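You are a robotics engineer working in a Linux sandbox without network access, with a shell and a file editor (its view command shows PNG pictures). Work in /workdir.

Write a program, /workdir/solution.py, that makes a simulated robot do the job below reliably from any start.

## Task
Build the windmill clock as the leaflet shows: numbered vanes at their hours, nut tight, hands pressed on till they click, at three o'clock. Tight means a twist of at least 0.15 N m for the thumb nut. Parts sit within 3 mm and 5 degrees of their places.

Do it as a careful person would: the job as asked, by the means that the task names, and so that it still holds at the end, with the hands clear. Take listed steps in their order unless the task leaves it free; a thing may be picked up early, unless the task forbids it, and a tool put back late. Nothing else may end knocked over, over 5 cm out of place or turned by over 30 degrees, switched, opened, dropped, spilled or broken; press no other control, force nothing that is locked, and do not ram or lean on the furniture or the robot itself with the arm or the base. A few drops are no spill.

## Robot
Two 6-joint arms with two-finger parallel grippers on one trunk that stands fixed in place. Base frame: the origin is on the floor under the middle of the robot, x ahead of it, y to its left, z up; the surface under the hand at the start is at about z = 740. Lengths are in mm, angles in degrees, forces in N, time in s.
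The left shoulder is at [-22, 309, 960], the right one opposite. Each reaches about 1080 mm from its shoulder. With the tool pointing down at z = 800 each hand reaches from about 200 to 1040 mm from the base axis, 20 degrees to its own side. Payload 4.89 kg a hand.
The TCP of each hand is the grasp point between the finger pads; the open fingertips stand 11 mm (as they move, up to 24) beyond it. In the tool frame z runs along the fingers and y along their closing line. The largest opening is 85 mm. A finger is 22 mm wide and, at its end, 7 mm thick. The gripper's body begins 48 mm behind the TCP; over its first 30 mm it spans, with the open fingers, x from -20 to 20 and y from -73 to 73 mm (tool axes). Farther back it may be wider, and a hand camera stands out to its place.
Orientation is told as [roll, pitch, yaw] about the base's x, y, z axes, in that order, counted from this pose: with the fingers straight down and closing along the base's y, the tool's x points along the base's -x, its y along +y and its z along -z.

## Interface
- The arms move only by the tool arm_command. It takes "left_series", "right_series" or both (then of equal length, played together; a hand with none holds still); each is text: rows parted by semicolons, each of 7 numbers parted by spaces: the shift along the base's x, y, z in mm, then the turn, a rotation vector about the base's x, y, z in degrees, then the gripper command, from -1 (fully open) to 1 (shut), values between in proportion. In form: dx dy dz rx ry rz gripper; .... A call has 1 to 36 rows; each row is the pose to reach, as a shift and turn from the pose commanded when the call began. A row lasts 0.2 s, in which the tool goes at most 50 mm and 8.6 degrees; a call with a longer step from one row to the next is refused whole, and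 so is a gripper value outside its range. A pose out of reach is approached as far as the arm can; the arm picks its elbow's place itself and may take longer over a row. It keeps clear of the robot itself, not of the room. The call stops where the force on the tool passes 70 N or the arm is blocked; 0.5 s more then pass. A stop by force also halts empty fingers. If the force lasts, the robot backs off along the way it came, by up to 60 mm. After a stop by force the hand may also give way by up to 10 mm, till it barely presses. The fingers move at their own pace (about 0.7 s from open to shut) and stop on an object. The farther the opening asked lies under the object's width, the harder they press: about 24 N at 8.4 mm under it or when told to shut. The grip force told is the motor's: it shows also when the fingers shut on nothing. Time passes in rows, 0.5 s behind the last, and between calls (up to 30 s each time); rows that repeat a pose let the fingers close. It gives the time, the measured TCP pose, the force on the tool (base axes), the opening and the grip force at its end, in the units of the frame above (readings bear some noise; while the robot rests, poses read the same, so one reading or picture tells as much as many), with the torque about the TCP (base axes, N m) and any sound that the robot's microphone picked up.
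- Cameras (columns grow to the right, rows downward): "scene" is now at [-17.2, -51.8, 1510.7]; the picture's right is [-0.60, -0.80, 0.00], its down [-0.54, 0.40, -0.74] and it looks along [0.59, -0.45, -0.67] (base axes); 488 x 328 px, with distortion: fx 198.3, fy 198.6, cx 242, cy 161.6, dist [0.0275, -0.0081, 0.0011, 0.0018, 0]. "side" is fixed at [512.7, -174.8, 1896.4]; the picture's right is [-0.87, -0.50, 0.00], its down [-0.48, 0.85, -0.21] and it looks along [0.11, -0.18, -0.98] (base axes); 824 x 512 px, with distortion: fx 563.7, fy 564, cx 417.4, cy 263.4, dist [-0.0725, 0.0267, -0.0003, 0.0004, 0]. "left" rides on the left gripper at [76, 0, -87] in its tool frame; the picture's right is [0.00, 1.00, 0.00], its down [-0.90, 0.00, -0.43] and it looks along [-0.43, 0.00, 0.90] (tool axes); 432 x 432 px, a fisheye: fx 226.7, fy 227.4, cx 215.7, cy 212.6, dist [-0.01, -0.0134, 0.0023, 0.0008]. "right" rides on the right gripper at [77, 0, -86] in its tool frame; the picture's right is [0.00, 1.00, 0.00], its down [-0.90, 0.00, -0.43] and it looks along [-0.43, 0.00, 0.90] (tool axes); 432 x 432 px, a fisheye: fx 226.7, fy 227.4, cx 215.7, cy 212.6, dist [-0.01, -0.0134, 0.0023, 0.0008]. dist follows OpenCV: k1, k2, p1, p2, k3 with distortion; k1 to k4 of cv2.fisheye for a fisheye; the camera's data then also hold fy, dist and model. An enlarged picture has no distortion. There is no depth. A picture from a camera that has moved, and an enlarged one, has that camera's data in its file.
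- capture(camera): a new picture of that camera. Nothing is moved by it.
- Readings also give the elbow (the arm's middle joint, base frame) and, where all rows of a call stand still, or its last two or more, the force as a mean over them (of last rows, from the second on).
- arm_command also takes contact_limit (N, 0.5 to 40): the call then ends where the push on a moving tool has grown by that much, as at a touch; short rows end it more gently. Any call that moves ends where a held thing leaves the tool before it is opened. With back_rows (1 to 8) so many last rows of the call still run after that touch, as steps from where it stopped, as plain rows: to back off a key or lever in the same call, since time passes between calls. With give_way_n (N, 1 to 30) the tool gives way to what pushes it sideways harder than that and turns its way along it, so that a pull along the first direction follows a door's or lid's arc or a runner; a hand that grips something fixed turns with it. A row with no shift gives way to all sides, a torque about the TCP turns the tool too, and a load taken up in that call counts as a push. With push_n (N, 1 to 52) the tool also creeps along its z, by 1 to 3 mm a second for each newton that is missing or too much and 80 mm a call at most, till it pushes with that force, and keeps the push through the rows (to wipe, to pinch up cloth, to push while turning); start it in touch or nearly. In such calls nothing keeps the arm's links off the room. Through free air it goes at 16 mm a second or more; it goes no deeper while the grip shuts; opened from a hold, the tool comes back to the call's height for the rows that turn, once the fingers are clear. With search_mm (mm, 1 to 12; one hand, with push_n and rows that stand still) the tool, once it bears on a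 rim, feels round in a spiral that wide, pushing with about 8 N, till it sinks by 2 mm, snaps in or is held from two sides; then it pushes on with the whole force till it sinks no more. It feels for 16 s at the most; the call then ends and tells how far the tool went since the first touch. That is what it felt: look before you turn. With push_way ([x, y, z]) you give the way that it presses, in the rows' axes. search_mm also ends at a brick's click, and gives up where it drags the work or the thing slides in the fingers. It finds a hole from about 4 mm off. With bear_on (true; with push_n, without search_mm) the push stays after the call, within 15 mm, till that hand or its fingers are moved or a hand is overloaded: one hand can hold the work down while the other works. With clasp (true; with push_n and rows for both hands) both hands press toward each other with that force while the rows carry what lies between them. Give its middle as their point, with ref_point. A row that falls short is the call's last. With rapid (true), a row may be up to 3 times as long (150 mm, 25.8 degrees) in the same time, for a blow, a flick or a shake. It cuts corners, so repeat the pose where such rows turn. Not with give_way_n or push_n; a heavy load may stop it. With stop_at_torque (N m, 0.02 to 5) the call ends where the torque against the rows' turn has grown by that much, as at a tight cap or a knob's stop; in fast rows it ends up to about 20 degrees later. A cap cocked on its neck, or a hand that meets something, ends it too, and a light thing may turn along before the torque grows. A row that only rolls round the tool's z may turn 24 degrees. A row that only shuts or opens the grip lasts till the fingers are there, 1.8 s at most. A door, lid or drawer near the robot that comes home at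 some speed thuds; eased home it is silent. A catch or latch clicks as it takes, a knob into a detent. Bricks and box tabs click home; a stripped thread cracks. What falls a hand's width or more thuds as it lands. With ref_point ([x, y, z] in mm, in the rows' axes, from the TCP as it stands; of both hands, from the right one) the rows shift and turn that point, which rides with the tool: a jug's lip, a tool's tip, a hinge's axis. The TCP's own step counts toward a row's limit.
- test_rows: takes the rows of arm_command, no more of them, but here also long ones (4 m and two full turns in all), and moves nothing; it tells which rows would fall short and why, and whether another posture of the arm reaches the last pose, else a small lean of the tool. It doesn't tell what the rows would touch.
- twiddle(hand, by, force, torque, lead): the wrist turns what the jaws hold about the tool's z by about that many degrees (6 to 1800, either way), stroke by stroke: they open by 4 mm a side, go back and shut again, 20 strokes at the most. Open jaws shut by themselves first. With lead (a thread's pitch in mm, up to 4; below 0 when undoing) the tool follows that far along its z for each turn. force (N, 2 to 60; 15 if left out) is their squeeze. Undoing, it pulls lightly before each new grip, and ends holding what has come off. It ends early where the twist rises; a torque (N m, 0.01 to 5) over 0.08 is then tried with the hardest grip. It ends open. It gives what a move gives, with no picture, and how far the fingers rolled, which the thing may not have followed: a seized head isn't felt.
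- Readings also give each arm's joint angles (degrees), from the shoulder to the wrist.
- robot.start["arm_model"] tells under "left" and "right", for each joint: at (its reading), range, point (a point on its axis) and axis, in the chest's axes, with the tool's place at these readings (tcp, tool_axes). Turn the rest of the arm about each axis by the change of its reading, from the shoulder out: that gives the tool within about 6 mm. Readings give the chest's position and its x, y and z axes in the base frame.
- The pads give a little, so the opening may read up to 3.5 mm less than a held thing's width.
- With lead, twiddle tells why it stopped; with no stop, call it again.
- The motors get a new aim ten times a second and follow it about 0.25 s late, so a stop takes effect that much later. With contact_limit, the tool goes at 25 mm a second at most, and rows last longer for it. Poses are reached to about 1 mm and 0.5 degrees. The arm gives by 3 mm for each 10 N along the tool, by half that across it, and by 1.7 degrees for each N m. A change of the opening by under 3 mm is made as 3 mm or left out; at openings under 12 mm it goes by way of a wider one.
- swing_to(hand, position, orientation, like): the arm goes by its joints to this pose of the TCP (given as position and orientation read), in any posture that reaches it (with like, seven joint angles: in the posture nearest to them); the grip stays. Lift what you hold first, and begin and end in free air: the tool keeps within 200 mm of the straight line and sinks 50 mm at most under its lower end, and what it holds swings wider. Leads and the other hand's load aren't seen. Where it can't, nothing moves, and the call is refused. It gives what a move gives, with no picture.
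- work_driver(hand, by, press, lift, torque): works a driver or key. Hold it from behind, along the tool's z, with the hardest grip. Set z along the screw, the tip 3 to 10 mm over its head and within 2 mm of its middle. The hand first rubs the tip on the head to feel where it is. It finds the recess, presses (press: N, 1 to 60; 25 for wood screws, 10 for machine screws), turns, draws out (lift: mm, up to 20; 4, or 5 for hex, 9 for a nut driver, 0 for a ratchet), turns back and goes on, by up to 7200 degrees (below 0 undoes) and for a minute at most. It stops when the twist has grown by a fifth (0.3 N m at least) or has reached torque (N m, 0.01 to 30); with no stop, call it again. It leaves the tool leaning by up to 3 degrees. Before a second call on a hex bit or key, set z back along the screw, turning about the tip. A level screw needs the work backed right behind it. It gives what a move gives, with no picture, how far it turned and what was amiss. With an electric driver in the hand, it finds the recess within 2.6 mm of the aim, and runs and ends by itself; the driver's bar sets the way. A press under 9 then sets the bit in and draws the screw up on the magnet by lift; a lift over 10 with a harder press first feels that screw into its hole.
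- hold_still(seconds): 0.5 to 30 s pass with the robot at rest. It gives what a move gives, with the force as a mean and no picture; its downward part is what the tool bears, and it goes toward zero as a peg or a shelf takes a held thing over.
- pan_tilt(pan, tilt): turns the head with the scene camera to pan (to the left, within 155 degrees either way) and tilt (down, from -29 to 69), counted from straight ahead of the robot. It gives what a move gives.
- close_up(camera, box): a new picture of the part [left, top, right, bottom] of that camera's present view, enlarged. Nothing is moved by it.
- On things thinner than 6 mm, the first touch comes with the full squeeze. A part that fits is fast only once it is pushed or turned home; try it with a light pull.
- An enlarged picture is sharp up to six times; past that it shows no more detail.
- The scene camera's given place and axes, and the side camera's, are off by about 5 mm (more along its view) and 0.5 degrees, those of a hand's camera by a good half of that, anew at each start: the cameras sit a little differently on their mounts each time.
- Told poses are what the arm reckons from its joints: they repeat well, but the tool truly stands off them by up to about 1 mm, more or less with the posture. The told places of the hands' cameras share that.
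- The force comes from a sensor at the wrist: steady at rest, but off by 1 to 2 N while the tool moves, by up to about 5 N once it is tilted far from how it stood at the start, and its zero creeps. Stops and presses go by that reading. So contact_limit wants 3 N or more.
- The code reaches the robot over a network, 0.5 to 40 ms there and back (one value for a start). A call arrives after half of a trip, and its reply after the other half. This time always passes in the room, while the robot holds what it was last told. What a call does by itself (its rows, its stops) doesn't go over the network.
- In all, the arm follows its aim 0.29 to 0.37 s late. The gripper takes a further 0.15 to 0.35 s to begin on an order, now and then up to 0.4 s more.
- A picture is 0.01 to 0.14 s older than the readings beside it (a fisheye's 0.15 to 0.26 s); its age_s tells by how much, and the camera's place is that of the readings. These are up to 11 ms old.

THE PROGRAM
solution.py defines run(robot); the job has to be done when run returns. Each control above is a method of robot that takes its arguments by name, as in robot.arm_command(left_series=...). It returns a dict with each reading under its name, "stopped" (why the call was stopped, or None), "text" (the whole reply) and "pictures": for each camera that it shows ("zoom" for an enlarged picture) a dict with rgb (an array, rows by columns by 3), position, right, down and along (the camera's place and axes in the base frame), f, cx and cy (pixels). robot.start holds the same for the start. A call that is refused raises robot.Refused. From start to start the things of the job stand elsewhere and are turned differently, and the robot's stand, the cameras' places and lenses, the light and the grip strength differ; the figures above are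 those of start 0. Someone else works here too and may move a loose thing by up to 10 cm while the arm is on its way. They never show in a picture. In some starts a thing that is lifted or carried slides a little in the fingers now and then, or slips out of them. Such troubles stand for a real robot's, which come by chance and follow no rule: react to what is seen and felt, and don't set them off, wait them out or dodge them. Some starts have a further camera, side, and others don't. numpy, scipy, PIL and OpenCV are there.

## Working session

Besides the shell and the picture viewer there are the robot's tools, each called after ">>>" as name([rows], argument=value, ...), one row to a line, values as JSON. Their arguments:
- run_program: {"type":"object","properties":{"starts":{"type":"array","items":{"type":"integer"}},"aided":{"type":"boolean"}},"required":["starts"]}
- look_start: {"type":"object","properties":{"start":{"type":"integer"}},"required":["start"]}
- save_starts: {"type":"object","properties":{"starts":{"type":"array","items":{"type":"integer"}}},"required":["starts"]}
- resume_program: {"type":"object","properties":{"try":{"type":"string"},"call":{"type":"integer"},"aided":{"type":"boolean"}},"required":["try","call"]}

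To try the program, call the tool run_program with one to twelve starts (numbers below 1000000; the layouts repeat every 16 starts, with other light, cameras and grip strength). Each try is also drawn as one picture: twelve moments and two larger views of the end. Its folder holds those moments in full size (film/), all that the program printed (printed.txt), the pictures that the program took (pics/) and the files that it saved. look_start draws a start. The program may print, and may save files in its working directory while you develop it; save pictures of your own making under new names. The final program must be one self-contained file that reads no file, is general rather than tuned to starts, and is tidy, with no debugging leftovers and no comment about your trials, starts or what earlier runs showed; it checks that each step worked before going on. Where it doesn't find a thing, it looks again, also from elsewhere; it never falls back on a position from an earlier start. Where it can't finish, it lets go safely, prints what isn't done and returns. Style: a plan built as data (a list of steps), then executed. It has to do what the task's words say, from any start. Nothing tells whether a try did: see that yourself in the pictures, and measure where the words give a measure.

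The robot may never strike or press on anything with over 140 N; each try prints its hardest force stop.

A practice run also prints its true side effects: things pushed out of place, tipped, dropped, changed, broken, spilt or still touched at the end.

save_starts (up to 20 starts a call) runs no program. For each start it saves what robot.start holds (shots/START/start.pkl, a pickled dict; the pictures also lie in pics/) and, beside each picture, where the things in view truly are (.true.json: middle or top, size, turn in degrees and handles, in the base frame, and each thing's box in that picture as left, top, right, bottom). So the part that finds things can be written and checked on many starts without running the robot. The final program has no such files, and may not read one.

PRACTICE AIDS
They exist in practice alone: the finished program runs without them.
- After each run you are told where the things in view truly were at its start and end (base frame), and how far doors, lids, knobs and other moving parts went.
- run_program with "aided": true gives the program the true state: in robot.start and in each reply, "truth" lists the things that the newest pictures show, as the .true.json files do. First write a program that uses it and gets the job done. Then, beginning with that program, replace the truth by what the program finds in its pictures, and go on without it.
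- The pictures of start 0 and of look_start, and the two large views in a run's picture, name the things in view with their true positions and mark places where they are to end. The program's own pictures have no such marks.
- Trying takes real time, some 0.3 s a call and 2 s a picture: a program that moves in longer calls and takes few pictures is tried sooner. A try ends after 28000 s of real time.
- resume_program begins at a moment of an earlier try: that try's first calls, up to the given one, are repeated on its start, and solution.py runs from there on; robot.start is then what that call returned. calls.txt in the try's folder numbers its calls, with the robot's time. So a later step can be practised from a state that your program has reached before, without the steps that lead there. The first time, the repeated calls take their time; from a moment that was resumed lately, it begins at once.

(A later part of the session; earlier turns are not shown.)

View /workdir/tmp/a.png

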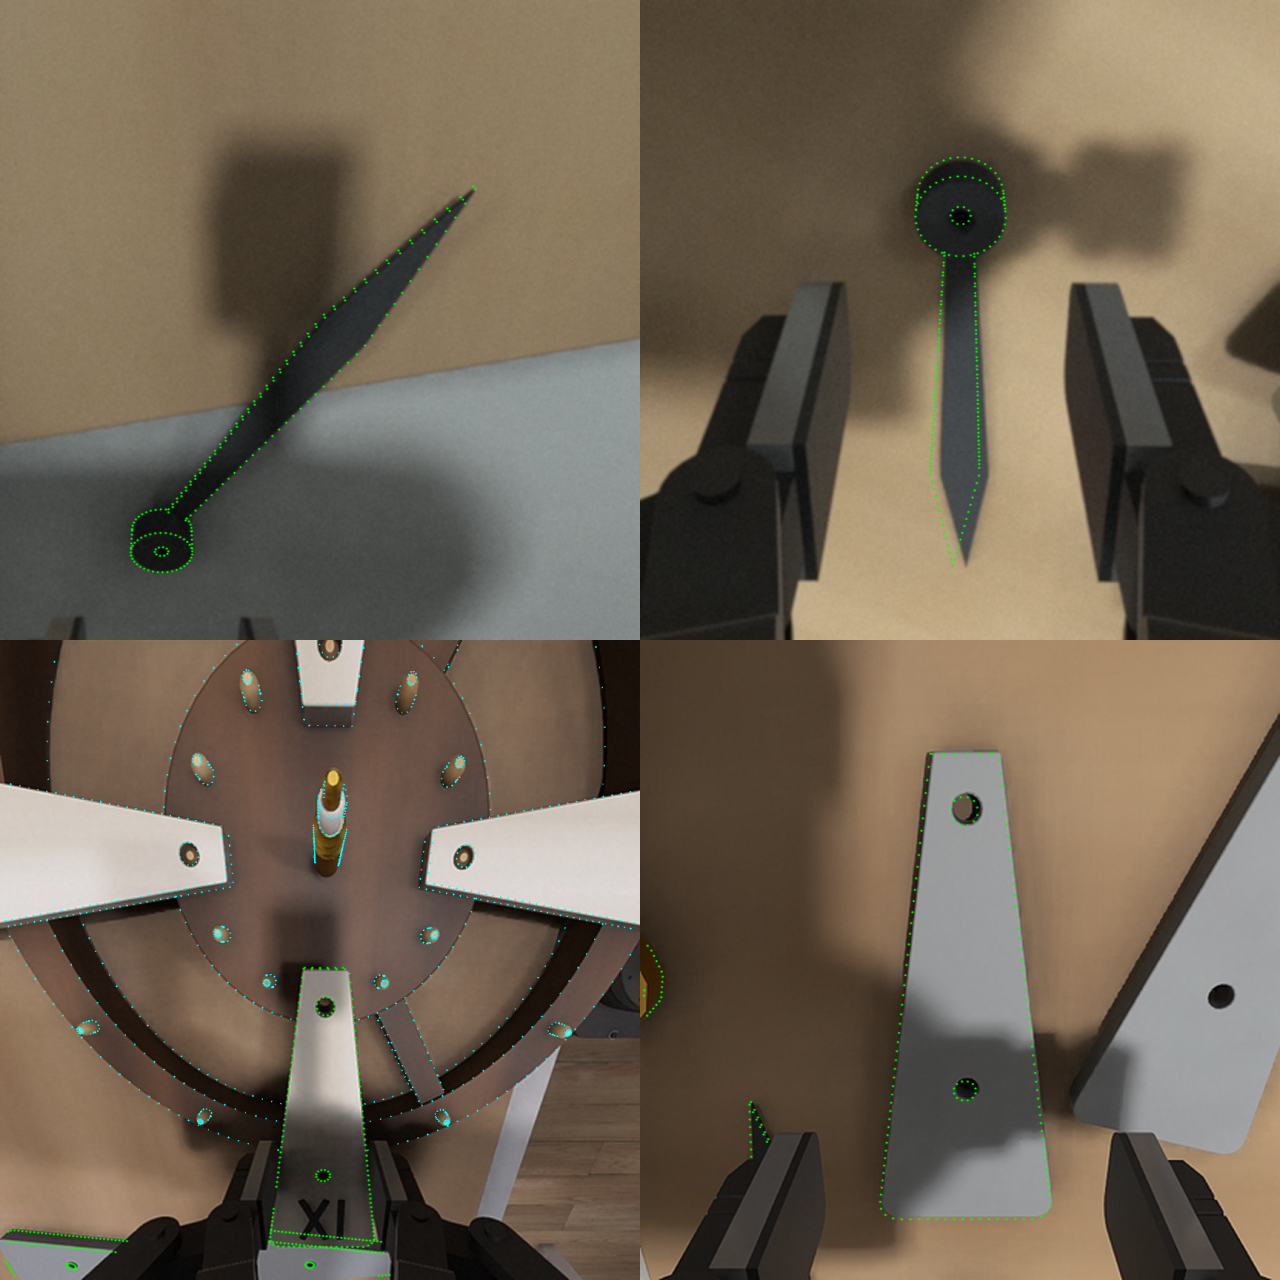

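```bash
cd /workdir && ls && wc -l src/*.py && cat src/f_planner.py
```

```text
__pycache__
dev.py
exp
lab.py
meas.py
meas2.py
mk.sh
mont.py
pics
runs
shots
show.py
solution.py
src
start0
tmp
   99 src/a_head.py
  280 src/b_shapes.py
  226 src/c_vision.py
  148 src/d_arm.py
  347 src/e_scene.py
  229 src/f_planner.py
  427 src/g_job.py
 1756 total


# ---------------------------------------------------------------- how to hold and where to put

RELEASE = 9            # the fingers open by this much to let a part go


def cheapest(costs, allowed):
    """The index of the least finite cost that is allowed, or None."""
    for flat in np.argsort(costs, axis=None)[:np.isfinite(costs).sum()]:
        index = np.unravel_index(flat, costs.shape)
        if allowed(*index):
            return index
    return None


class Planner:
    """Chooses parts, arms and grasps, places to set a part down, and the way there."""

    RELAY = 70.0       # the cost of setting a part down on its way and taking it anew
    LIFT = 35.0

    def __init__(self, scene):
        self.scene = scene
        self.failures = []     # tool poses at which a grasp went wrong
        self.slips = 0         # how often in a row a load was lost: slanting grasps are shunned the more

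    def obstacles(self, but=()):
        scene = self.scene
        frame = apply(scene.wheel, np.vstack([FRAME.surface, (0, 0, SPINDLE_TOP)]))
        return np.vstack([frame] + [part.surface for part in scene.seated + scene.loose if part not in but])

    def efforts(self, tools, lift):
        """What the tool poses cost each arm; infinite if they, or the poses lift higher, are out of reach."""
        return np.array([np.where(arm.reaches(shift(z=lift) @ tools), self.scene.strain(arm, tools), np.inf)
                         for arm in self.scene.arms]) + 0.2 * lean(tools)

    def penalties(self, tools):
        """A cost for poses much like those that have been tried in vain."""
        return sum(12 * (norm((tools - failed)[..., :3, :] * (40, 40, 40, 1), axis=(-2, -1)) < 14)
                   for failed in self.failures)

    def is_clear(self, tool, widths, obstacles):
        """Whether the hand keeps off the obstacles and the ground at these openings."""
        near = apply(inv(tool), obstacles[norm(obstacles - tool[:3, 3], axis=1) < 170])
        return (CAMERA_HOUSING.clearance(near) > 8
                and self.scene.heights(apply(tool, CAMERA_HOUSING.points), 10).min() > 15
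                and all(self.scene.heights(apply(tool, gripper(width).points), 1.5).min() > -0.3
                        and gripper(width).clearance(near) > 1.0 for width in widths))

    def seats(self, kind, hour):
        """The poses in which the part is at its place."""
        return np.array([self.scene.wheel @ seat(kind, hour) @ turn(z=yaw)
                         for yaw in range(0, 360, MODELS[kind].symmetry)])

    def seating(self, kind, hour, tools):
        """The tool poses at the seats for these tools in the part's frame, and their costs by arm."""
        poses = self.seats(kind, hour)[:, None] @ tools
        costs = self.efforts(poses, MODELS[kind].rise)
        return poses, np.where(lean(poses) <= MODELS[kind].most_lean, costs, np.inf)

    def choose(self, kind, hour):
        """The part, arm and grasp that are best for this place, and whether they do without a relay."""
        scene, model = self.scene, MODELS[kind]
        parts = [part for part in scene.loose if part.kind == kind]
        parts = [part for part in parts if scene.on_wheel(part)] or parts
        picks = np.array([part.pose for part in parts])[:, None] @ model.tools
        puts, put_costs = self.seating(kind, hour, model.tools)
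        costs = self.efforts(picks, self.LIFT) + model.costs + self.slips * lean(model.tools)
        costs += np.array([6 * (arm is not scene.working) for arm in scene.arms])[:, None, None]
        costs += np.array([0.02 * norm(part.middle - puts[0, 0, :3, 3]) for part in parts])[:, None]
        costs += self.penalties(picks)
        costs = costs[:, :, None] + np.insert(put_costs, len(puts), self.RELAY, axis=1)[:, None]
        obstacles = [self.obstacles(but=[part]) for part in parts]

        @functools.lru_cache(None)
        def can_pick(p, g):
            return self.is_clear(picks[p, g], (model.grasps[g].width, model.grasps[g].opening), obstacles[p])

        def allowed(_, p, s, g):
            width = model.grasps[g].width
            return can_pick(p, g) and (s == len(puts) or self.is_clear(puts[s, g], [width + RELEASE], obstacles[p]))

        choice = cheapest(costs, allowed)
        if choice is None:
            return parts[0], None, None, False
        a, p, s, g = choice
        return parts[p], scene.arms[a], model.grasps[g], s < len(puts)

    def prospect(self, part, push):
        """What it costs to push a part this far: it should end in the open, near an arm and well on the board.

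        It has to miss the wheel and, if it lies off the board, the board's edge, at which it would jam.
        """
        scene, obstacles, bounds = self.scene, self.obstacles(but=[part]), -20
        if part.middle[2] < scene.board[2, 3] - 2.5:
            obstacles, bounds = np.vstack([obstacles, apply(scene.board, BOARD.surface)]), (-20, 55)
        path = part.surface + np.multiply.outer((0, 0.33, 0.67, 1), push)[:, None]
        radii = scene.from_spindle(path)
        before, after = abs(apply(inv(scene.board), [part.middle, part.middle + push])[:, :2]) - BOARD_SIZE / 2
        if (radii.min() < min(radii[0] - 1, (RIM_RADIUS if scene.on_wheel(part) else DIAL_RADIUS) + 10)
                or (after > np.maximum(before + 3, bounds)).any() or before.max() > max(after.max() + 3, 0)):
            return np.inf
        room = KDTree(obstacles[:, :2]).query(path[1:, :, :2], distance_upper_bound=20)[0].clip(0, 20)
        far = min(norm((part.middle + push - arm.base)[:2]) for arm in scene.arms) - 850
        return ((20 - room).mean(1) @ (5, 5, 15) + norm((after + 100).clip(0)) + max(far, 0)
                + 2 * max(DIAL_RADIUS + 10 - radii[-1], 0))

    def raking(self, part):
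        """An arm, a pose for its shut fingers behind the part, and a stroke that pushes it to a better place."""
        scene, options, fingers = self.scene, [], gripper(0).points
        slants = [(level(-0.15 * abs(pitch), 0, 0, facing) @ tilted_tool(0, pitch)
                   @ shift(11 * np.sign(pitch), 0, -fingertip(0)), 10 * bool(facing % 180))
                  for facing in range(0, 360, 30) for pitch in range(-48, 49, 6)]
        for yaw, length in itertools.product(range(0, 360, 15), (125, 70, 35)):
            frame = level(*part.middle, heading(scene.board) + yaw)
            outline, cost = apply(inv(frame), part.points), self.prospect(part, (length - 8) * frame[:3, 0])
            behind = frame @ shift(outline[abs(outline[:, 1]) < 14, 0].min() - 16)
            for slant, extra in slants:
                tips = apply(behind @ slant, fingers)
                rise = 1.5 + max(-scene.heights(tips, 2).min(), part.points[:, 2].min() - tips[:, 2].min())
                options.append((shift(z=rise) @ behind @ slant, length * frame[:3, 0], cost + extra))
        tools, strokes, costs = map(np.array, zip(*options))
        ends = np.array([shift(*stroke) @ tool for tool, stroke in zip(tools, strokes)])
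        costs = costs + self.efforts(tools, self.LIFT) + self.efforts(ends, self.LIFT) + self.penalties(tools)
        obstacles = self.obstacles()
        fixed = np.vstack([self.obstacles(but=scene.loose), apply(scene.board, BOARD.points)])

        def free_share(k):
            """How much of a stroke the fingers make before they would meet the clock or the board's edge."""
            ahead = (shift(*strokes[k] * count / 16) @ tools[k] for count in range(1, 17))
            clear = (gripper(0).clearance(apply(inv(tool), fixed)) > 0.5 for tool in ahead)
            return sum(itertools.takewhile(bool, clear)) / 16

        choice = cheapest(costs, lambda _, k: self.is_clear(tools[k], [0], obstacles) and free_share(k) > 0.5)
        if choice is None:
            raise Trouble(f"the {part.kind} lies out of reach")
        a, k = choice
        return scene.arms[a], tools[k], free_share(k) * strokes[k]

    def way_out(self, part):
        """The shift that draws a part out from under the vanes' ends, which it would lift off."""
        wheel = self.scene.wheel
        nearest = min((part.points - wheel[:3, 3])[:, :2], key=norm)
        covered = self.scene.clock.at(wheel).hides(around(part.points, 4), part.middle + (0, 0, 1e4)).any()
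        return unit(nearest) * (DIAL_RADIUS + 8 - norm(nearest)) * (covered and norm(nearest) > RIM_RADIUS - 2)

    def working_place(self):
        """Where the frame is to stand, well on the board, so that a nearly upright hand reaches every seat."""
        scene, firm = self.scene, VANE_MODEL.tools[VANE_MODEL.costs < 3]
        tools = np.array([shift(z=VANE_MODEL.rise) @ seat("plain", hour) @ firm for hour in range(1, 12)])
        place, nearer = scene.wheel, shift(*unit(scene.wheel[:3, 3] * (-1, -1, 0)) * 4)
        while (not np.any([arm.reaches(place @ tools, 22) for arm in scene.arms], axis=(0, 2)).all()
               and scene.heights(place[:3, 3], -85) < BOARD_THICKNESS / 2):
            place = nearer @ place
        return place

    def handle(self, place):
        """An arm and a grasp to slide the frame to this place: on the rim's near side, or on a vane's end there."""
        scene, obstacles = self.scene, self.obstacles()
        options = [Grasp(0, turn(z=angle) @ level(109.7, 0, 6 + fingertip(16), yaw) @ DOWN, 16, 34)
                   for angle in range(0, 360, 15) for yaw in (90, -90)]
        options += [grasp._replace(tool=seat(kind, hour) @ grasp.tool) for kind, hour in scene.mounted
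                    if MODELS[kind] is VANE_MODEL for grasp in vane_grasps(42) if lean(grasp.tool) < 1]
        tools = np.array([grasp.tool for grasp in options])
        costs = self.efforts(scene.wheel @ tools, self.LIFT) + self.efforts(place @ tools, self.LIFT)
        costs += [grasp.cost + 0.5 * norm((place @ grasp.tool)[:2, 3]) for grasp in options]
        costs += np.array([3 * (arm is not scene.working) for arm in scene.arms])[:, None]
        choice = cheapest(costs, lambda _, k: self.is_clear(scene.wheel @ tools[k], [options[k].opening], obstacles))
        if choice is None:
            raise Trouble("the frame cannot be grasped")
        return scene.arms[choice[0]], options[choice[1]]

    def best_seat(self, load):
        """The seat that the arm comes to most easily with its load."""
        _, costs = self.seating(load.kind, load.hour, inv(load.hold)[None])
        seats = self.seats(load.kind, load.hour)
        turns = [abs(wrapped(heading(each) - heading(load.pose))) for each in seats]
        return seats[np.argmin(costs[self.scene.arms.index(load.arm), :, 0].clip(0, 1e3) + 0.02 * np.array(turns))]

    def onward(self, kind, hour, spots):
        """What it costs at best to take a part from each of these spots to its seat."""
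        model, obstacles = MODELS[kind], self.obstacles()
        puts, costs = self.seating(kind, hour, model.tools)
        best = np.full(len(spots), 2 * self.RELAY)
        for a, by_seat in enumerate(costs + model.costs):
            seats, least = by_seat.argmin(0), by_seat.min(0)
            usable = (g for g in np.argsort(least) if least[g] < self.RELAY
                      and self.is_clear(puts[seats[g], g], [model.grasps[g].width + RELEASE], obstacles))
            for g in itertools.islice(usable, 12):
                best = np.minimum(best, least[g] + self.efforts(spots @ model.tools[g], self.LIFT)[a])
        return best

    def free_spot(self, load):
        """A free place on the board where the load can be set down, and taken anew for its seat."""
        scene, model, tool = self.scene, MODELS[load.kind], load.stance @ inv(load.hold)
        middle = Part(load.kind, np.eye(4)).middle * (1, 1, 0)
        spots = np.array([level(x, y, 0, yaw) @ shift(*-middle) for x in range(-140, 141, 20)
                          for y in range(-420, 421, 20) for yaw in range(0, 360, 30)])
        outlines = model.shape.points[::4] @ spots[:, :2, :3].transpose(0, 2, 1) + spots[:, None, :2, 3]
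        costs = self.efforts(scene.board @ spots @ tool, self.LIFT)[scene.arms.index(load.arm)]
        usable = np.isfinite(costs) & (abs(outlines) < BOARD_SIZE / 2 - 8).all(axis=(1, 2))
        width, obstacles = round(load.arm.width), self.obstacles()
        tree = KDTree(apply(inv(scene.board), obstacles)[:, :2])
        room = tree.query(outlines[usable], distance_upper_bound=30)[0].min(1).clip(0, 30)
        on_wheel = norm(outlines[usable] - (inv(scene.board) @ scene.wheel)[:2, 3], axis=-1).min(1) < DIAL_RADIUS + 12
        costs = costs[usable] + 2 * (30 - room) + 150 * on_wheel
        spots, costs = scene.board @ spots[usable][room > 8], costs[room > 8]
        costs += sum(0.02 * norm(spots[:, :3, 3] - pose[:3, 3], axis=1) for pose in (load.pose, scene.wheel))
        choice = cheapest(costs + self.onward(load.kind, load.hour, spots),
                          lambda k: self.is_clear(spots[k] @ tool, [width + RELEASE], obstacles))
        if choice is None:
            raise Trouble(f"there is no room to set the {load.kind} down")
        return spots[choice]

    def route(self, load, target):
        """Tool poses up to the target that keep the load low, yet clear of all that it passes over."""
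        arm, obstacles = load.arm, self.obstacles()
        tree = KDTree(obstacles[:, :2])
        moving = np.vstack([apply(load.hold, MODELS[load.kind].shape.points[::2]),
                            gripper(round(arm.width)).points[::2], CAMERA_HOUSING.points])
        line, lifts = [arm.aim] + arm.line(arm.aim, target, 25), []
        for pose in line:
            points = apply(pose, moving)
            floors = [obstacles[near, 2].max(initial=self.scene.board[2, 3] + 10)
                      for near in tree.query_ball_point(points[:, :2], 26)]
            lifts.append(pose[2, 3] + max((np.array(floors) + 9 - points[:, 2]).max(), 0))
        heights = [max(lifts[max(k - 1, 0):k + 2]) for k in range(len(line))]
        return [arm.within_reach(shift(z=z - pose[2, 3]) @ pose) for pose, z in zip(line, heights)] + [target]
```

```bash
cd /workdir && cat src/g_job.py
```

```text
# ---------------------------------------------------------------- the work

class Load:
    """A part in an arm's fingers, meant for this hour; hold is its pose in the tool frame."""

    def __init__(self, arm, kind, hour, hold):
        self.arm, self.kind, self.hour, self.hold, self.width = arm, kind, hour, hold, arm.width

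    @property
    def pose(self):
        return self.arm.pose @ self.hold

    @property
    def stance(self):
        """The part's pose as it first touches flat ground, with the fingertips level."""
        tool = inv(self.hold)
        closing = tool[:3, 1]
        levelled = turn(*unit(np.cross((0, 0, 1), closing)) * np.degrees(np.arcsin(closing[2])))
        points = np.vstack([MODELS[self.kind].shape.points, apply(tool, gripper(round(self.width)).points)])
        return shift(z=-apply(levelled, points)[:, 2].min()) @ levelled

    @property
    def is_lost(self):
        return self.arm.width < 0.55 * self.width


class Job:
    """The steps of the plan and the moves that they are made of."""

    TRIES = 7
    STANDOFF = 45.0    # the hand looks at a part from this far before its grasp
    BEARING = 4.5      # aiming this much too low makes the arm press with about 9 N
    TIGHT = 0.15       # N m
    FIRM_PUSH = 32.0   # N

    def __init__(self, robot):
        self.link = Link(robot)
        self.scene = Scene(self.link)
        self.planner = Planner(self.scene)
        self.load = None
        self.home = None           # where the frame stood at first
        self.todo = set(range(len(PLAN)))
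        self.fastened = False      # once the nut has been turned, nothing under it is taken off again

    # ------------------------------------------------------------ taking and carrying

    def approach(self, kind, hour):
        """Brings open fingers over a part of this kind, until it is seen to lie as was thought."""
        for _ in range(6):
            self.scene.find(kind)
            part, arm, grasp, direct = self.planner.choose(kind, hour)
            if grasp is None:
                part = self.scene.inspect(part)
                if part and self.planner.choose(kind, hour)[2] is None:
                    self.rake(part)
                continue
            if not arm.calibrated:
                self.scene.calibrate(arm)
            arm.opening = grasp.opening
            self.scene.travel(arm, arm.within_reach(part.pose @ grasp.tool @ shift(z=-self.STANDOFF)))
            seen = self.scene.examine(part, arm)
            if seen is None:
                self.planner.failures.append(part.pose @ grasp.tool)
            elif seen.kind == kind and abs(difference(seen.pose, part.pose)).max() < 2.5:
                return seen, arm, grasp, direct
        raise Trouble(f"the {kind} is not seen well enough to be grasped")

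    def rake(self, part):
        """Pushes a part that cannot be grasped where it lies to a better place, with shut fingers."""
        try:
            arm, tool, stroke = self.planner.raking(part)
        finally:
            self.scene.lose(part)
        arm.opening = 0
        self.scene.travel(arm, tool @ shift(z=-30))
        self.planner.failures.append(tool)
        if not arm.move(tool, step=4, contact_limit=5):
            arm.move(shift(*stroke) @ tool, step=5, contact_limit=5)
        arm.move(shift(*-3 * unit(stroke)) @ arm.aim, arm.aim @ shift(z=-35))
        if self.scene.on_wheel(part):
            self.scene.find_wheel()

    def take(self, kind, hour):
        """Picks up a part of this kind. Tells whether the grasp is fit for its seat."""
        part, arm, grasp, direct = self.approach(kind, hour)
        tool = part.pose @ grasp.tool
        arm.move(tool @ shift(z=-24))
        arm.move(tool, step=5, contact_limit=7)
        if norm(difference(tool, arm.pose)[:3]) < 3:
            arm.set_opening(0)
        if abs(arm.width - grasp.width) > 4:
            self.planner.failures.append(tool)
            arm.set_opening(grasp.opening)
            arm.move(arm.within_reach(tool @ shift(z=-self.STANDOFF)))
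            raise Trouble(f"the fingers did not get hold of the {kind}")
        self.scene.loose.remove(part)
        self.load = Load(arm, kind, hour, inv(arm.pose) @ part.pose)
        way_out = self.planner.way_out(part)
        if way_out.any():
            arm.move(arm.within_reach(shift(*way_out, 1) @ arm.aim), step=5, contact_limit=8)
        return direct

    def carry(self, pose):
        """Brings the load to this pose."""
        load = self.load
        if load.arm.move(*self.planner.route(load, pose @ inv(load.hold))) or load.is_lost:
            raise Trouble(f"the {load.kind} slipped or met something on its way")

    def measure_load(self, also=np.empty((0, 3))):
        """Finds how the load sits in the fingers. Returns the picture, which also shows these points."""
        load, shape = self.load, MODELS[self.load.kind].shape
        points = apply(load.pose, shape.points)
        pictures = [load.arm.picture(np.vstack([around(points, 8), also]))]
        match = fit(shape, load.pose, pictures, FLAT, 5)
        if match.score < 0.8:
            slid = [load.arm.pose @ shift(x, 0, z) @ turn(y=pitch) @ load.hold
                    for x in (0, -8, 8) for z in (0, 4) for pitch in (0, -12, 12)]
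            other = best_of(fit(shape, guess, pictures, FREE, 5) for guess in slid)
            match = other if other.score > match.score + 0.1 else match
        if match.score < 0.45:
            raise Trouble(f"the {load.kind} is not seen in the fingers")
        load.hold = inv(load.arm.pose) @ match.pose
        return pictures

    def let_go(self):
        """Opens the fingers and draws back. Returns the part as it should lie now."""
        load, self.load = self.load, None
        part, arm = Part(load.kind, load.pose), load.arm
        self.planner.slips = self.planner.slips + 1 if load.is_lost else 0
        arm.set_opening(max(arm.width, load.width) + RELEASE)
        arm.move(arm.aim @ shift(z=-15), arm.within_reach(arm.aim @ shift(z=-self.STANDOFF)))
        return part

    def set_down(self):
        """Lays the load on a free place of the board."""
        load, spot = self.load, self.planner.free_spot(self.load)
        self.carry(shift(z=18) @ spot @ load.stance)
        load.arm.move(shift(z=-6) @ spot @ load.stance @ inv(load.hold), step=3, contact_limit=4)
        self.let_go()
        self.scene.loose.append(Part(load.kind, spot))

    def slide_frame(self, place, leeway):
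        """Slides the frame along the board to this place, unless it stands within the leeway of it."""
        scene = self.scene
        if scene.from_spindle(place[None, :3, 3]) > leeway:
            arm, grasp = self.planner.handle(place)
            tool, arm.opening = scene.wheel @ grasp.tool, grasp.opening
            scene.travel(arm, shift(z=35) @ tool)
            if not arm.move(tool, step=5, contact_limit=7):
                arm.set_opening(0)
                arm.move(place @ grasp.tool, step=4, contact_limit=20)
                arm.set_opening(grasp.opening)
            arm.move(shift(z=35) @ arm.aim)
            scene.find_wheel()
        if scene.from_spindle(place[None, :3, 3]) > leeway:
            raise Trouble("the frame did not come along")

    # ------------------------------------------------------------ seating

    def clear_wheel(self, but):
        """Takes loose parts of other kinds off the wheel, the highest first."""
        for part in sorted(self.scene.loose, key=lambda part: -part.middle[2]):
            if part.kind != but and self.scene.on_wheel(part):
                self.take(part.kind, 12)
                self.set_down()

    def bring(self, kind, hour):
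        """Fetches a part and lines it up over its seat. Returns the seat in the wheel's frame."""
        self.clear_wheel(but=kind)
        for _ in range(4):
            if self.take(kind, hour):
                goal = inv(self.scene.wheel) @ self.planner.best_seat(self.load)
                self.carry(self.scene.wheel @ shift(z=MODELS[kind].rise) @ goal)
                self.line_up(goal)
                return goal
            self.set_down()
        raise Trouble(f"the {kind} cannot be brought to its place")

    def measure_both(self):
        """Takes the poses of the load and of the wheel under it from one picture."""
        pictures = self.measure_load(box(self.scene.wheel @ shift(z=20), 60, 60, 0))
        self.scene.track_wheel(pictures, MODELS[self.load.kind].shape.at(self.load.pose))

    def line_up(self, goal):
        """Holds the load right over its seat."""
        load, model = self.load, MODELS[self.load.kind]
        for _ in range(4):
            self.measure_both()
            tool = self.scene.wheel @ shift(z=model.rise) @ goal @ inv(load.hold)
            if not load.arm.reaches(tool, 2, 174) or lean(tool) > model.most_lean + 4:
                raise Trouble(f"the {load.kind} sits askew in the fingers")
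            if abs(difference(tool, load.arm.pose)).max() < 1.5:
                return
            load.arm.move(tool)
        raise Trouble(f"the {load.kind} does not stay in line with its place")

    def settle(self, goal, leeway):
        """Lowers the load to within the leeway of its seat.

        Where it catches, it is lowered once more; a round part then feels for the spindle.
        Failing that, it is lifted and lined up anew. Once it has sunk past a catch, the leeway is wider,
        for it may have slid down in the fingers.
        """
        load, arm, model = self.load, self.load.arm, MODELS[self.load.kind]
        for _ in range(3):
            seated, heights = self.scene.wheel @ goal, []
            tool = seated @ inv(load.hold)
            for feel in (False, False, model is not VANE_MODEL):
                if feel:
                    arm.follow([arm.aim], push_n=9, push_way=[0, 0, -1], search_mm=3)
                else:
                    arm.move(shift(z=arm.pose[2, 3] - tool[2, 3] - 1) @ tool, shift(z=-1.5) @ tool,
                             step=3, contact_limit=9)
                if load.is_lost:
                    raise Trouble(f"the {load.kind} slipped out of the fingers")
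                heights.append(load.pose[2, 3] - seated[2, 3])
                if heights[-1] < leeway + 3 * (heights[0] - heights[-1] > 4.5):
                    return
            arm.move(shift(z=model.rise) @ tool)
            self.line_up(goal)
        raise Trouble(f"the {load.kind} does not go down on its place")

    def look_at_seat(self, arm, part):
        """Returns a picture of the part on the wheel, and takes the wheel's pose from it."""
        scene = self.scene
        pictures = [arm.picture(np.vstack([around(part.points, 10), box(scene.wheel @ shift(z=20), 70, 70, 0)]))]
        scene.track_wheel(pictures, part.model.shape.at(part.pose))
        return pictures

    def release(self, rise=0.0):
        """Lets go of the load and checks that it sits on its seat, or by rise above it."""
        scene, arm, hour = self.scene, self.load.arm, self.load.hour
        part = self.let_go()
        scene.loose.append(part)
        if not scene.is_seated(part.kind, hour, self.look_at_seat(arm, part), rise):
            raise Trouble(f"the {part.kind} does not sit on its place")

    # ------------------------------------------------------------ turning and pressing

    def wring(self, arm, grip, twist):
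        """Grips the nut, bears down so that the frame cannot turn along, twists and opens again."""
        arm.move(grip)
        arm.set_opening(0)
        try:
            if abs(arm.width - 26.5) > 3:
                raise Trouble("the fingers did not get hold of the nut")
            arm.move(shift(z=-self.BEARING) @ grip, step=2.5)
            return twist(arm)
        finally:
            arm.move(shift(z=self.BEARING) @ arm.aim)
            arm.set_opening(38)

    def run_down(self, arm):
        """Turns the nut as far as the wrist goes. Tells whether it met its seat."""
        return arm.move(shift(z=-THREAD_PITCH * 300 / 360) @ arm.aim @ turn(z=300), stop_at_torque=0.15)

    def nip_up(self, arm):
        """Turns the nut by degrees until it is well tight. Returns the twist that it has borne."""
        zero, twists = arm.read("torque")[2], [0, 0]
        while twists[-2] < 2 * self.TIGHT - 0.04 and len(twists) < 18:
            arm.move(arm.aim @ turn(z=3))
            twists = sorted(twists + [arm.read("torque")[2] - zero])
        return twists[-2]

    def point(self, goal):
        """Turns the clock hand that rests on the spindle until it points at its hour."""
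        load = self.load
        for _ in range(4):
            self.measure_both()
            off, hub = wrapped(heading(self.scene.wheel @ goal) - heading(load.pose)), load.pose[:3, 3]
            if abs(off) < 0.8 or self.link.clicked:
                return
            load.arm.move(shift(*hub) @ turn(z=off) @ shift(*-hub) @ load.arm.aim)
        raise Trouble(f"the {load.kind} does not point at its hour")

    def push_home(self, arm):
        """Pushes straight down, harder and harder, until a click is heard or something gives."""
        start, floor = arm.aim, arm.pose[2, 3] - 3.5
        for depth in np.arange(2, 24, 2):
            if not self.link.clicked and arm.read("wrist_force")[2] < self.FIRM_PUSH and arm.pose[2, 3] > floor:
                arm.move(shift(z=-depth) @ start)
        arm.move(shift(z=arm.pose[2, 3] - start[2, 3]) @ start)

    def press_hub(self, arm, hand):
        """Presses a clock hand home with a fingertip on either side of the spindle."""
        arm.opening = 8
        tool = level(*hand.pose[:3, 3], heading(arm.aim @ DOWN)) @ shift(z=9.5 + fingertip(8)) @ DOWN
        arm.move(shift(z=20) @ tool)
        arm.move(shift(z=-2) @ tool, step=3, contact_limit=4)
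        self.push_home(arm)
        arm.move(arm.within_reach(shift(z=self.STANDOFF) @ tool))

    # ------------------------------------------------------------ the steps

    def look_round(self, *_):
        self.scene.spot_wheel()
        for station in self.scene.STATIONS[:2]:
            self.scene.survey(*station)
        self.home = self.scene.wheel

    def draw_frame_near(self, *_):
        self.slide_frame(self.planner.working_place(), 8)

    def set_vane(self, kind, hour):
        self.settle(self.bring(kind, hour), 6.0)
        self.release()
        self.scene.mount(kind, hour)

    def set_cover(self, kind, hour):
        self.settle(self.bring(kind, hour), 12.0)
        self.release()
        self.scene.mount(kind, hour)

    def start_nut(self, kind, hour):
        self.settle(self.bring(kind, hour), THREAD_LENGTH + 3)
        self.release(THREAD_LENGTH)

    def tighten_nut(self, kind, hour):
        scene = self.scene
        nut = Part(kind, scene.wheel @ seat(kind, hour))
        grip = nut.pose @ shift(z=2.8 + fingertip(26)) @ DOWN
        arm = max(scene.arms, key=lambda arm: (min(arm.posture(grip).spare, arm.SPARE_REACH), arm is scene.working))
        grip, arm.opening = grip @ turn(z=arm.posture(grip).roll - 155), 38
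        scene.travel(arm, shift(z=30) @ grip)
        twist, self.fastened = 0.0, True
        for _ in range(12):
            if twist < self.TIGHT + 0.04 and self.wring(arm, grip, self.run_down):
                twist = self.wring(arm, grip, self.nip_up)
        arm.move(arm.within_reach(shift(z=35) @ arm.aim))
        if twist < self.TIGHT + 0.04 or not scene.is_seated(kind, hour, self.look_at_seat(arm, nut)):
            raise Trouble("the nut is not tight on the cover")
        scene.mount(kind, hour)
        print(f"The nut is tight: it bore {twist:.2f} N m.")

    def press_hand(self, kind, hour):
        """A hand that has clicked is fast: from then on it is never lifted again."""
        goal = self.bring(kind, hour)
        arm, self.link.heard = self.load.arm, ""
        try:
            self.settle(goal, 3.0)
            self.point(goal)
            self.push_home(arm)
        except Trouble:
            if not self.link.clicked:
                raise
        if not self.link.clicked:
            self.release()
            self.press_hub(arm, Part(kind, self.scene.wheel @ goal))
        if not self.link.clicked:
            raise Trouble(f"the {kind} did not click")
        if self.load:
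            self.let_go()
        self.scene.mount(kind, hour)

    def put_frame_back(self, *_):
        self.slide_frame(self.home, 15)

    def check_parts(self, *_):
        """Looks the mounted parts over. One that has left its seat is to be set anew, as is what covers it."""
        scene = self.scene
        amiss, cover = scene.amiss(), ("cover", 12)
        if amiss and not self.fastened:
            anew = amiss + [cover, ("nut", 12)]
            if cover in scene.mounted:
                scene.loose.append(Part("cover", scene.wheel @ seat(*cover)))
            scene.mounted = [place for place in scene.mounted if place not in anew]
            self.todo |= {index for index, step in enumerate(PLAN) if step[1:] in anew}
            scene.leads.append(scene.wheel[:3, 3])
        if amiss:
            raise Trouble("not on their seats: " + ", ".join(f"{kind} at {hour}" for kind, hour in amiss))

    # ------------------------------------------------------------ going through the plan

    def free_hand(self):
        if self.load and self.load.is_lost:
            self.scene.leads.append(self.let_go().middle)
        elif self.load:
            self.set_down()

    def recover(self):
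        """Frees the hand after a step went wrong, and takes a fresh look at the clock."""
        self.free_hand()
        if self.scene.wheel is not None:
            self.scene.find_wheel()
            if not self.fastened:
                self.check_parts()

    def work(self):
        """Does the first step that is still to do, until none is left or one has failed too often."""
        failures, troubled = Counter(), False
        while self.todo and failures[min(self.todo)] < self.TRIES:
            index = min(self.todo)
            try:
                if troubled:
                    self.recover()
                self.perform(PLAN[index])
                self.todo.remove(index)
                troubled = False
            except Trouble as trouble:
                print(f"{describe(PLAN[index])}: {trouble}")
                failures[index] += 1
                troubled = True

    def perform(self, step):
        getattr(self, step.action)(step.kind, step.hour)

    def withdraw(self):
        """Lets go of what is still held and takes both hands clear of the work."""
        for move in (self.free_hand, *(functools.partial(self.scene.park, arm) for arm in self.scene.arms)):
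            try:
                move()
            except Trouble as trouble:
                print(f"withdrawing: {trouble}")


def describe(step):
    return step.action.replace("_", " ") + (f" ({step.kind} at {step.hour})" if step.kind else "")


def run(robot):
    job = Job(robot)
    job.work()
    job.withdraw()
    undone = [describe(PLAN[index]) for index in sorted(job.todo)]
    print("Not done: " + ", ".join(undone) if undone else "The clock is built.")
```

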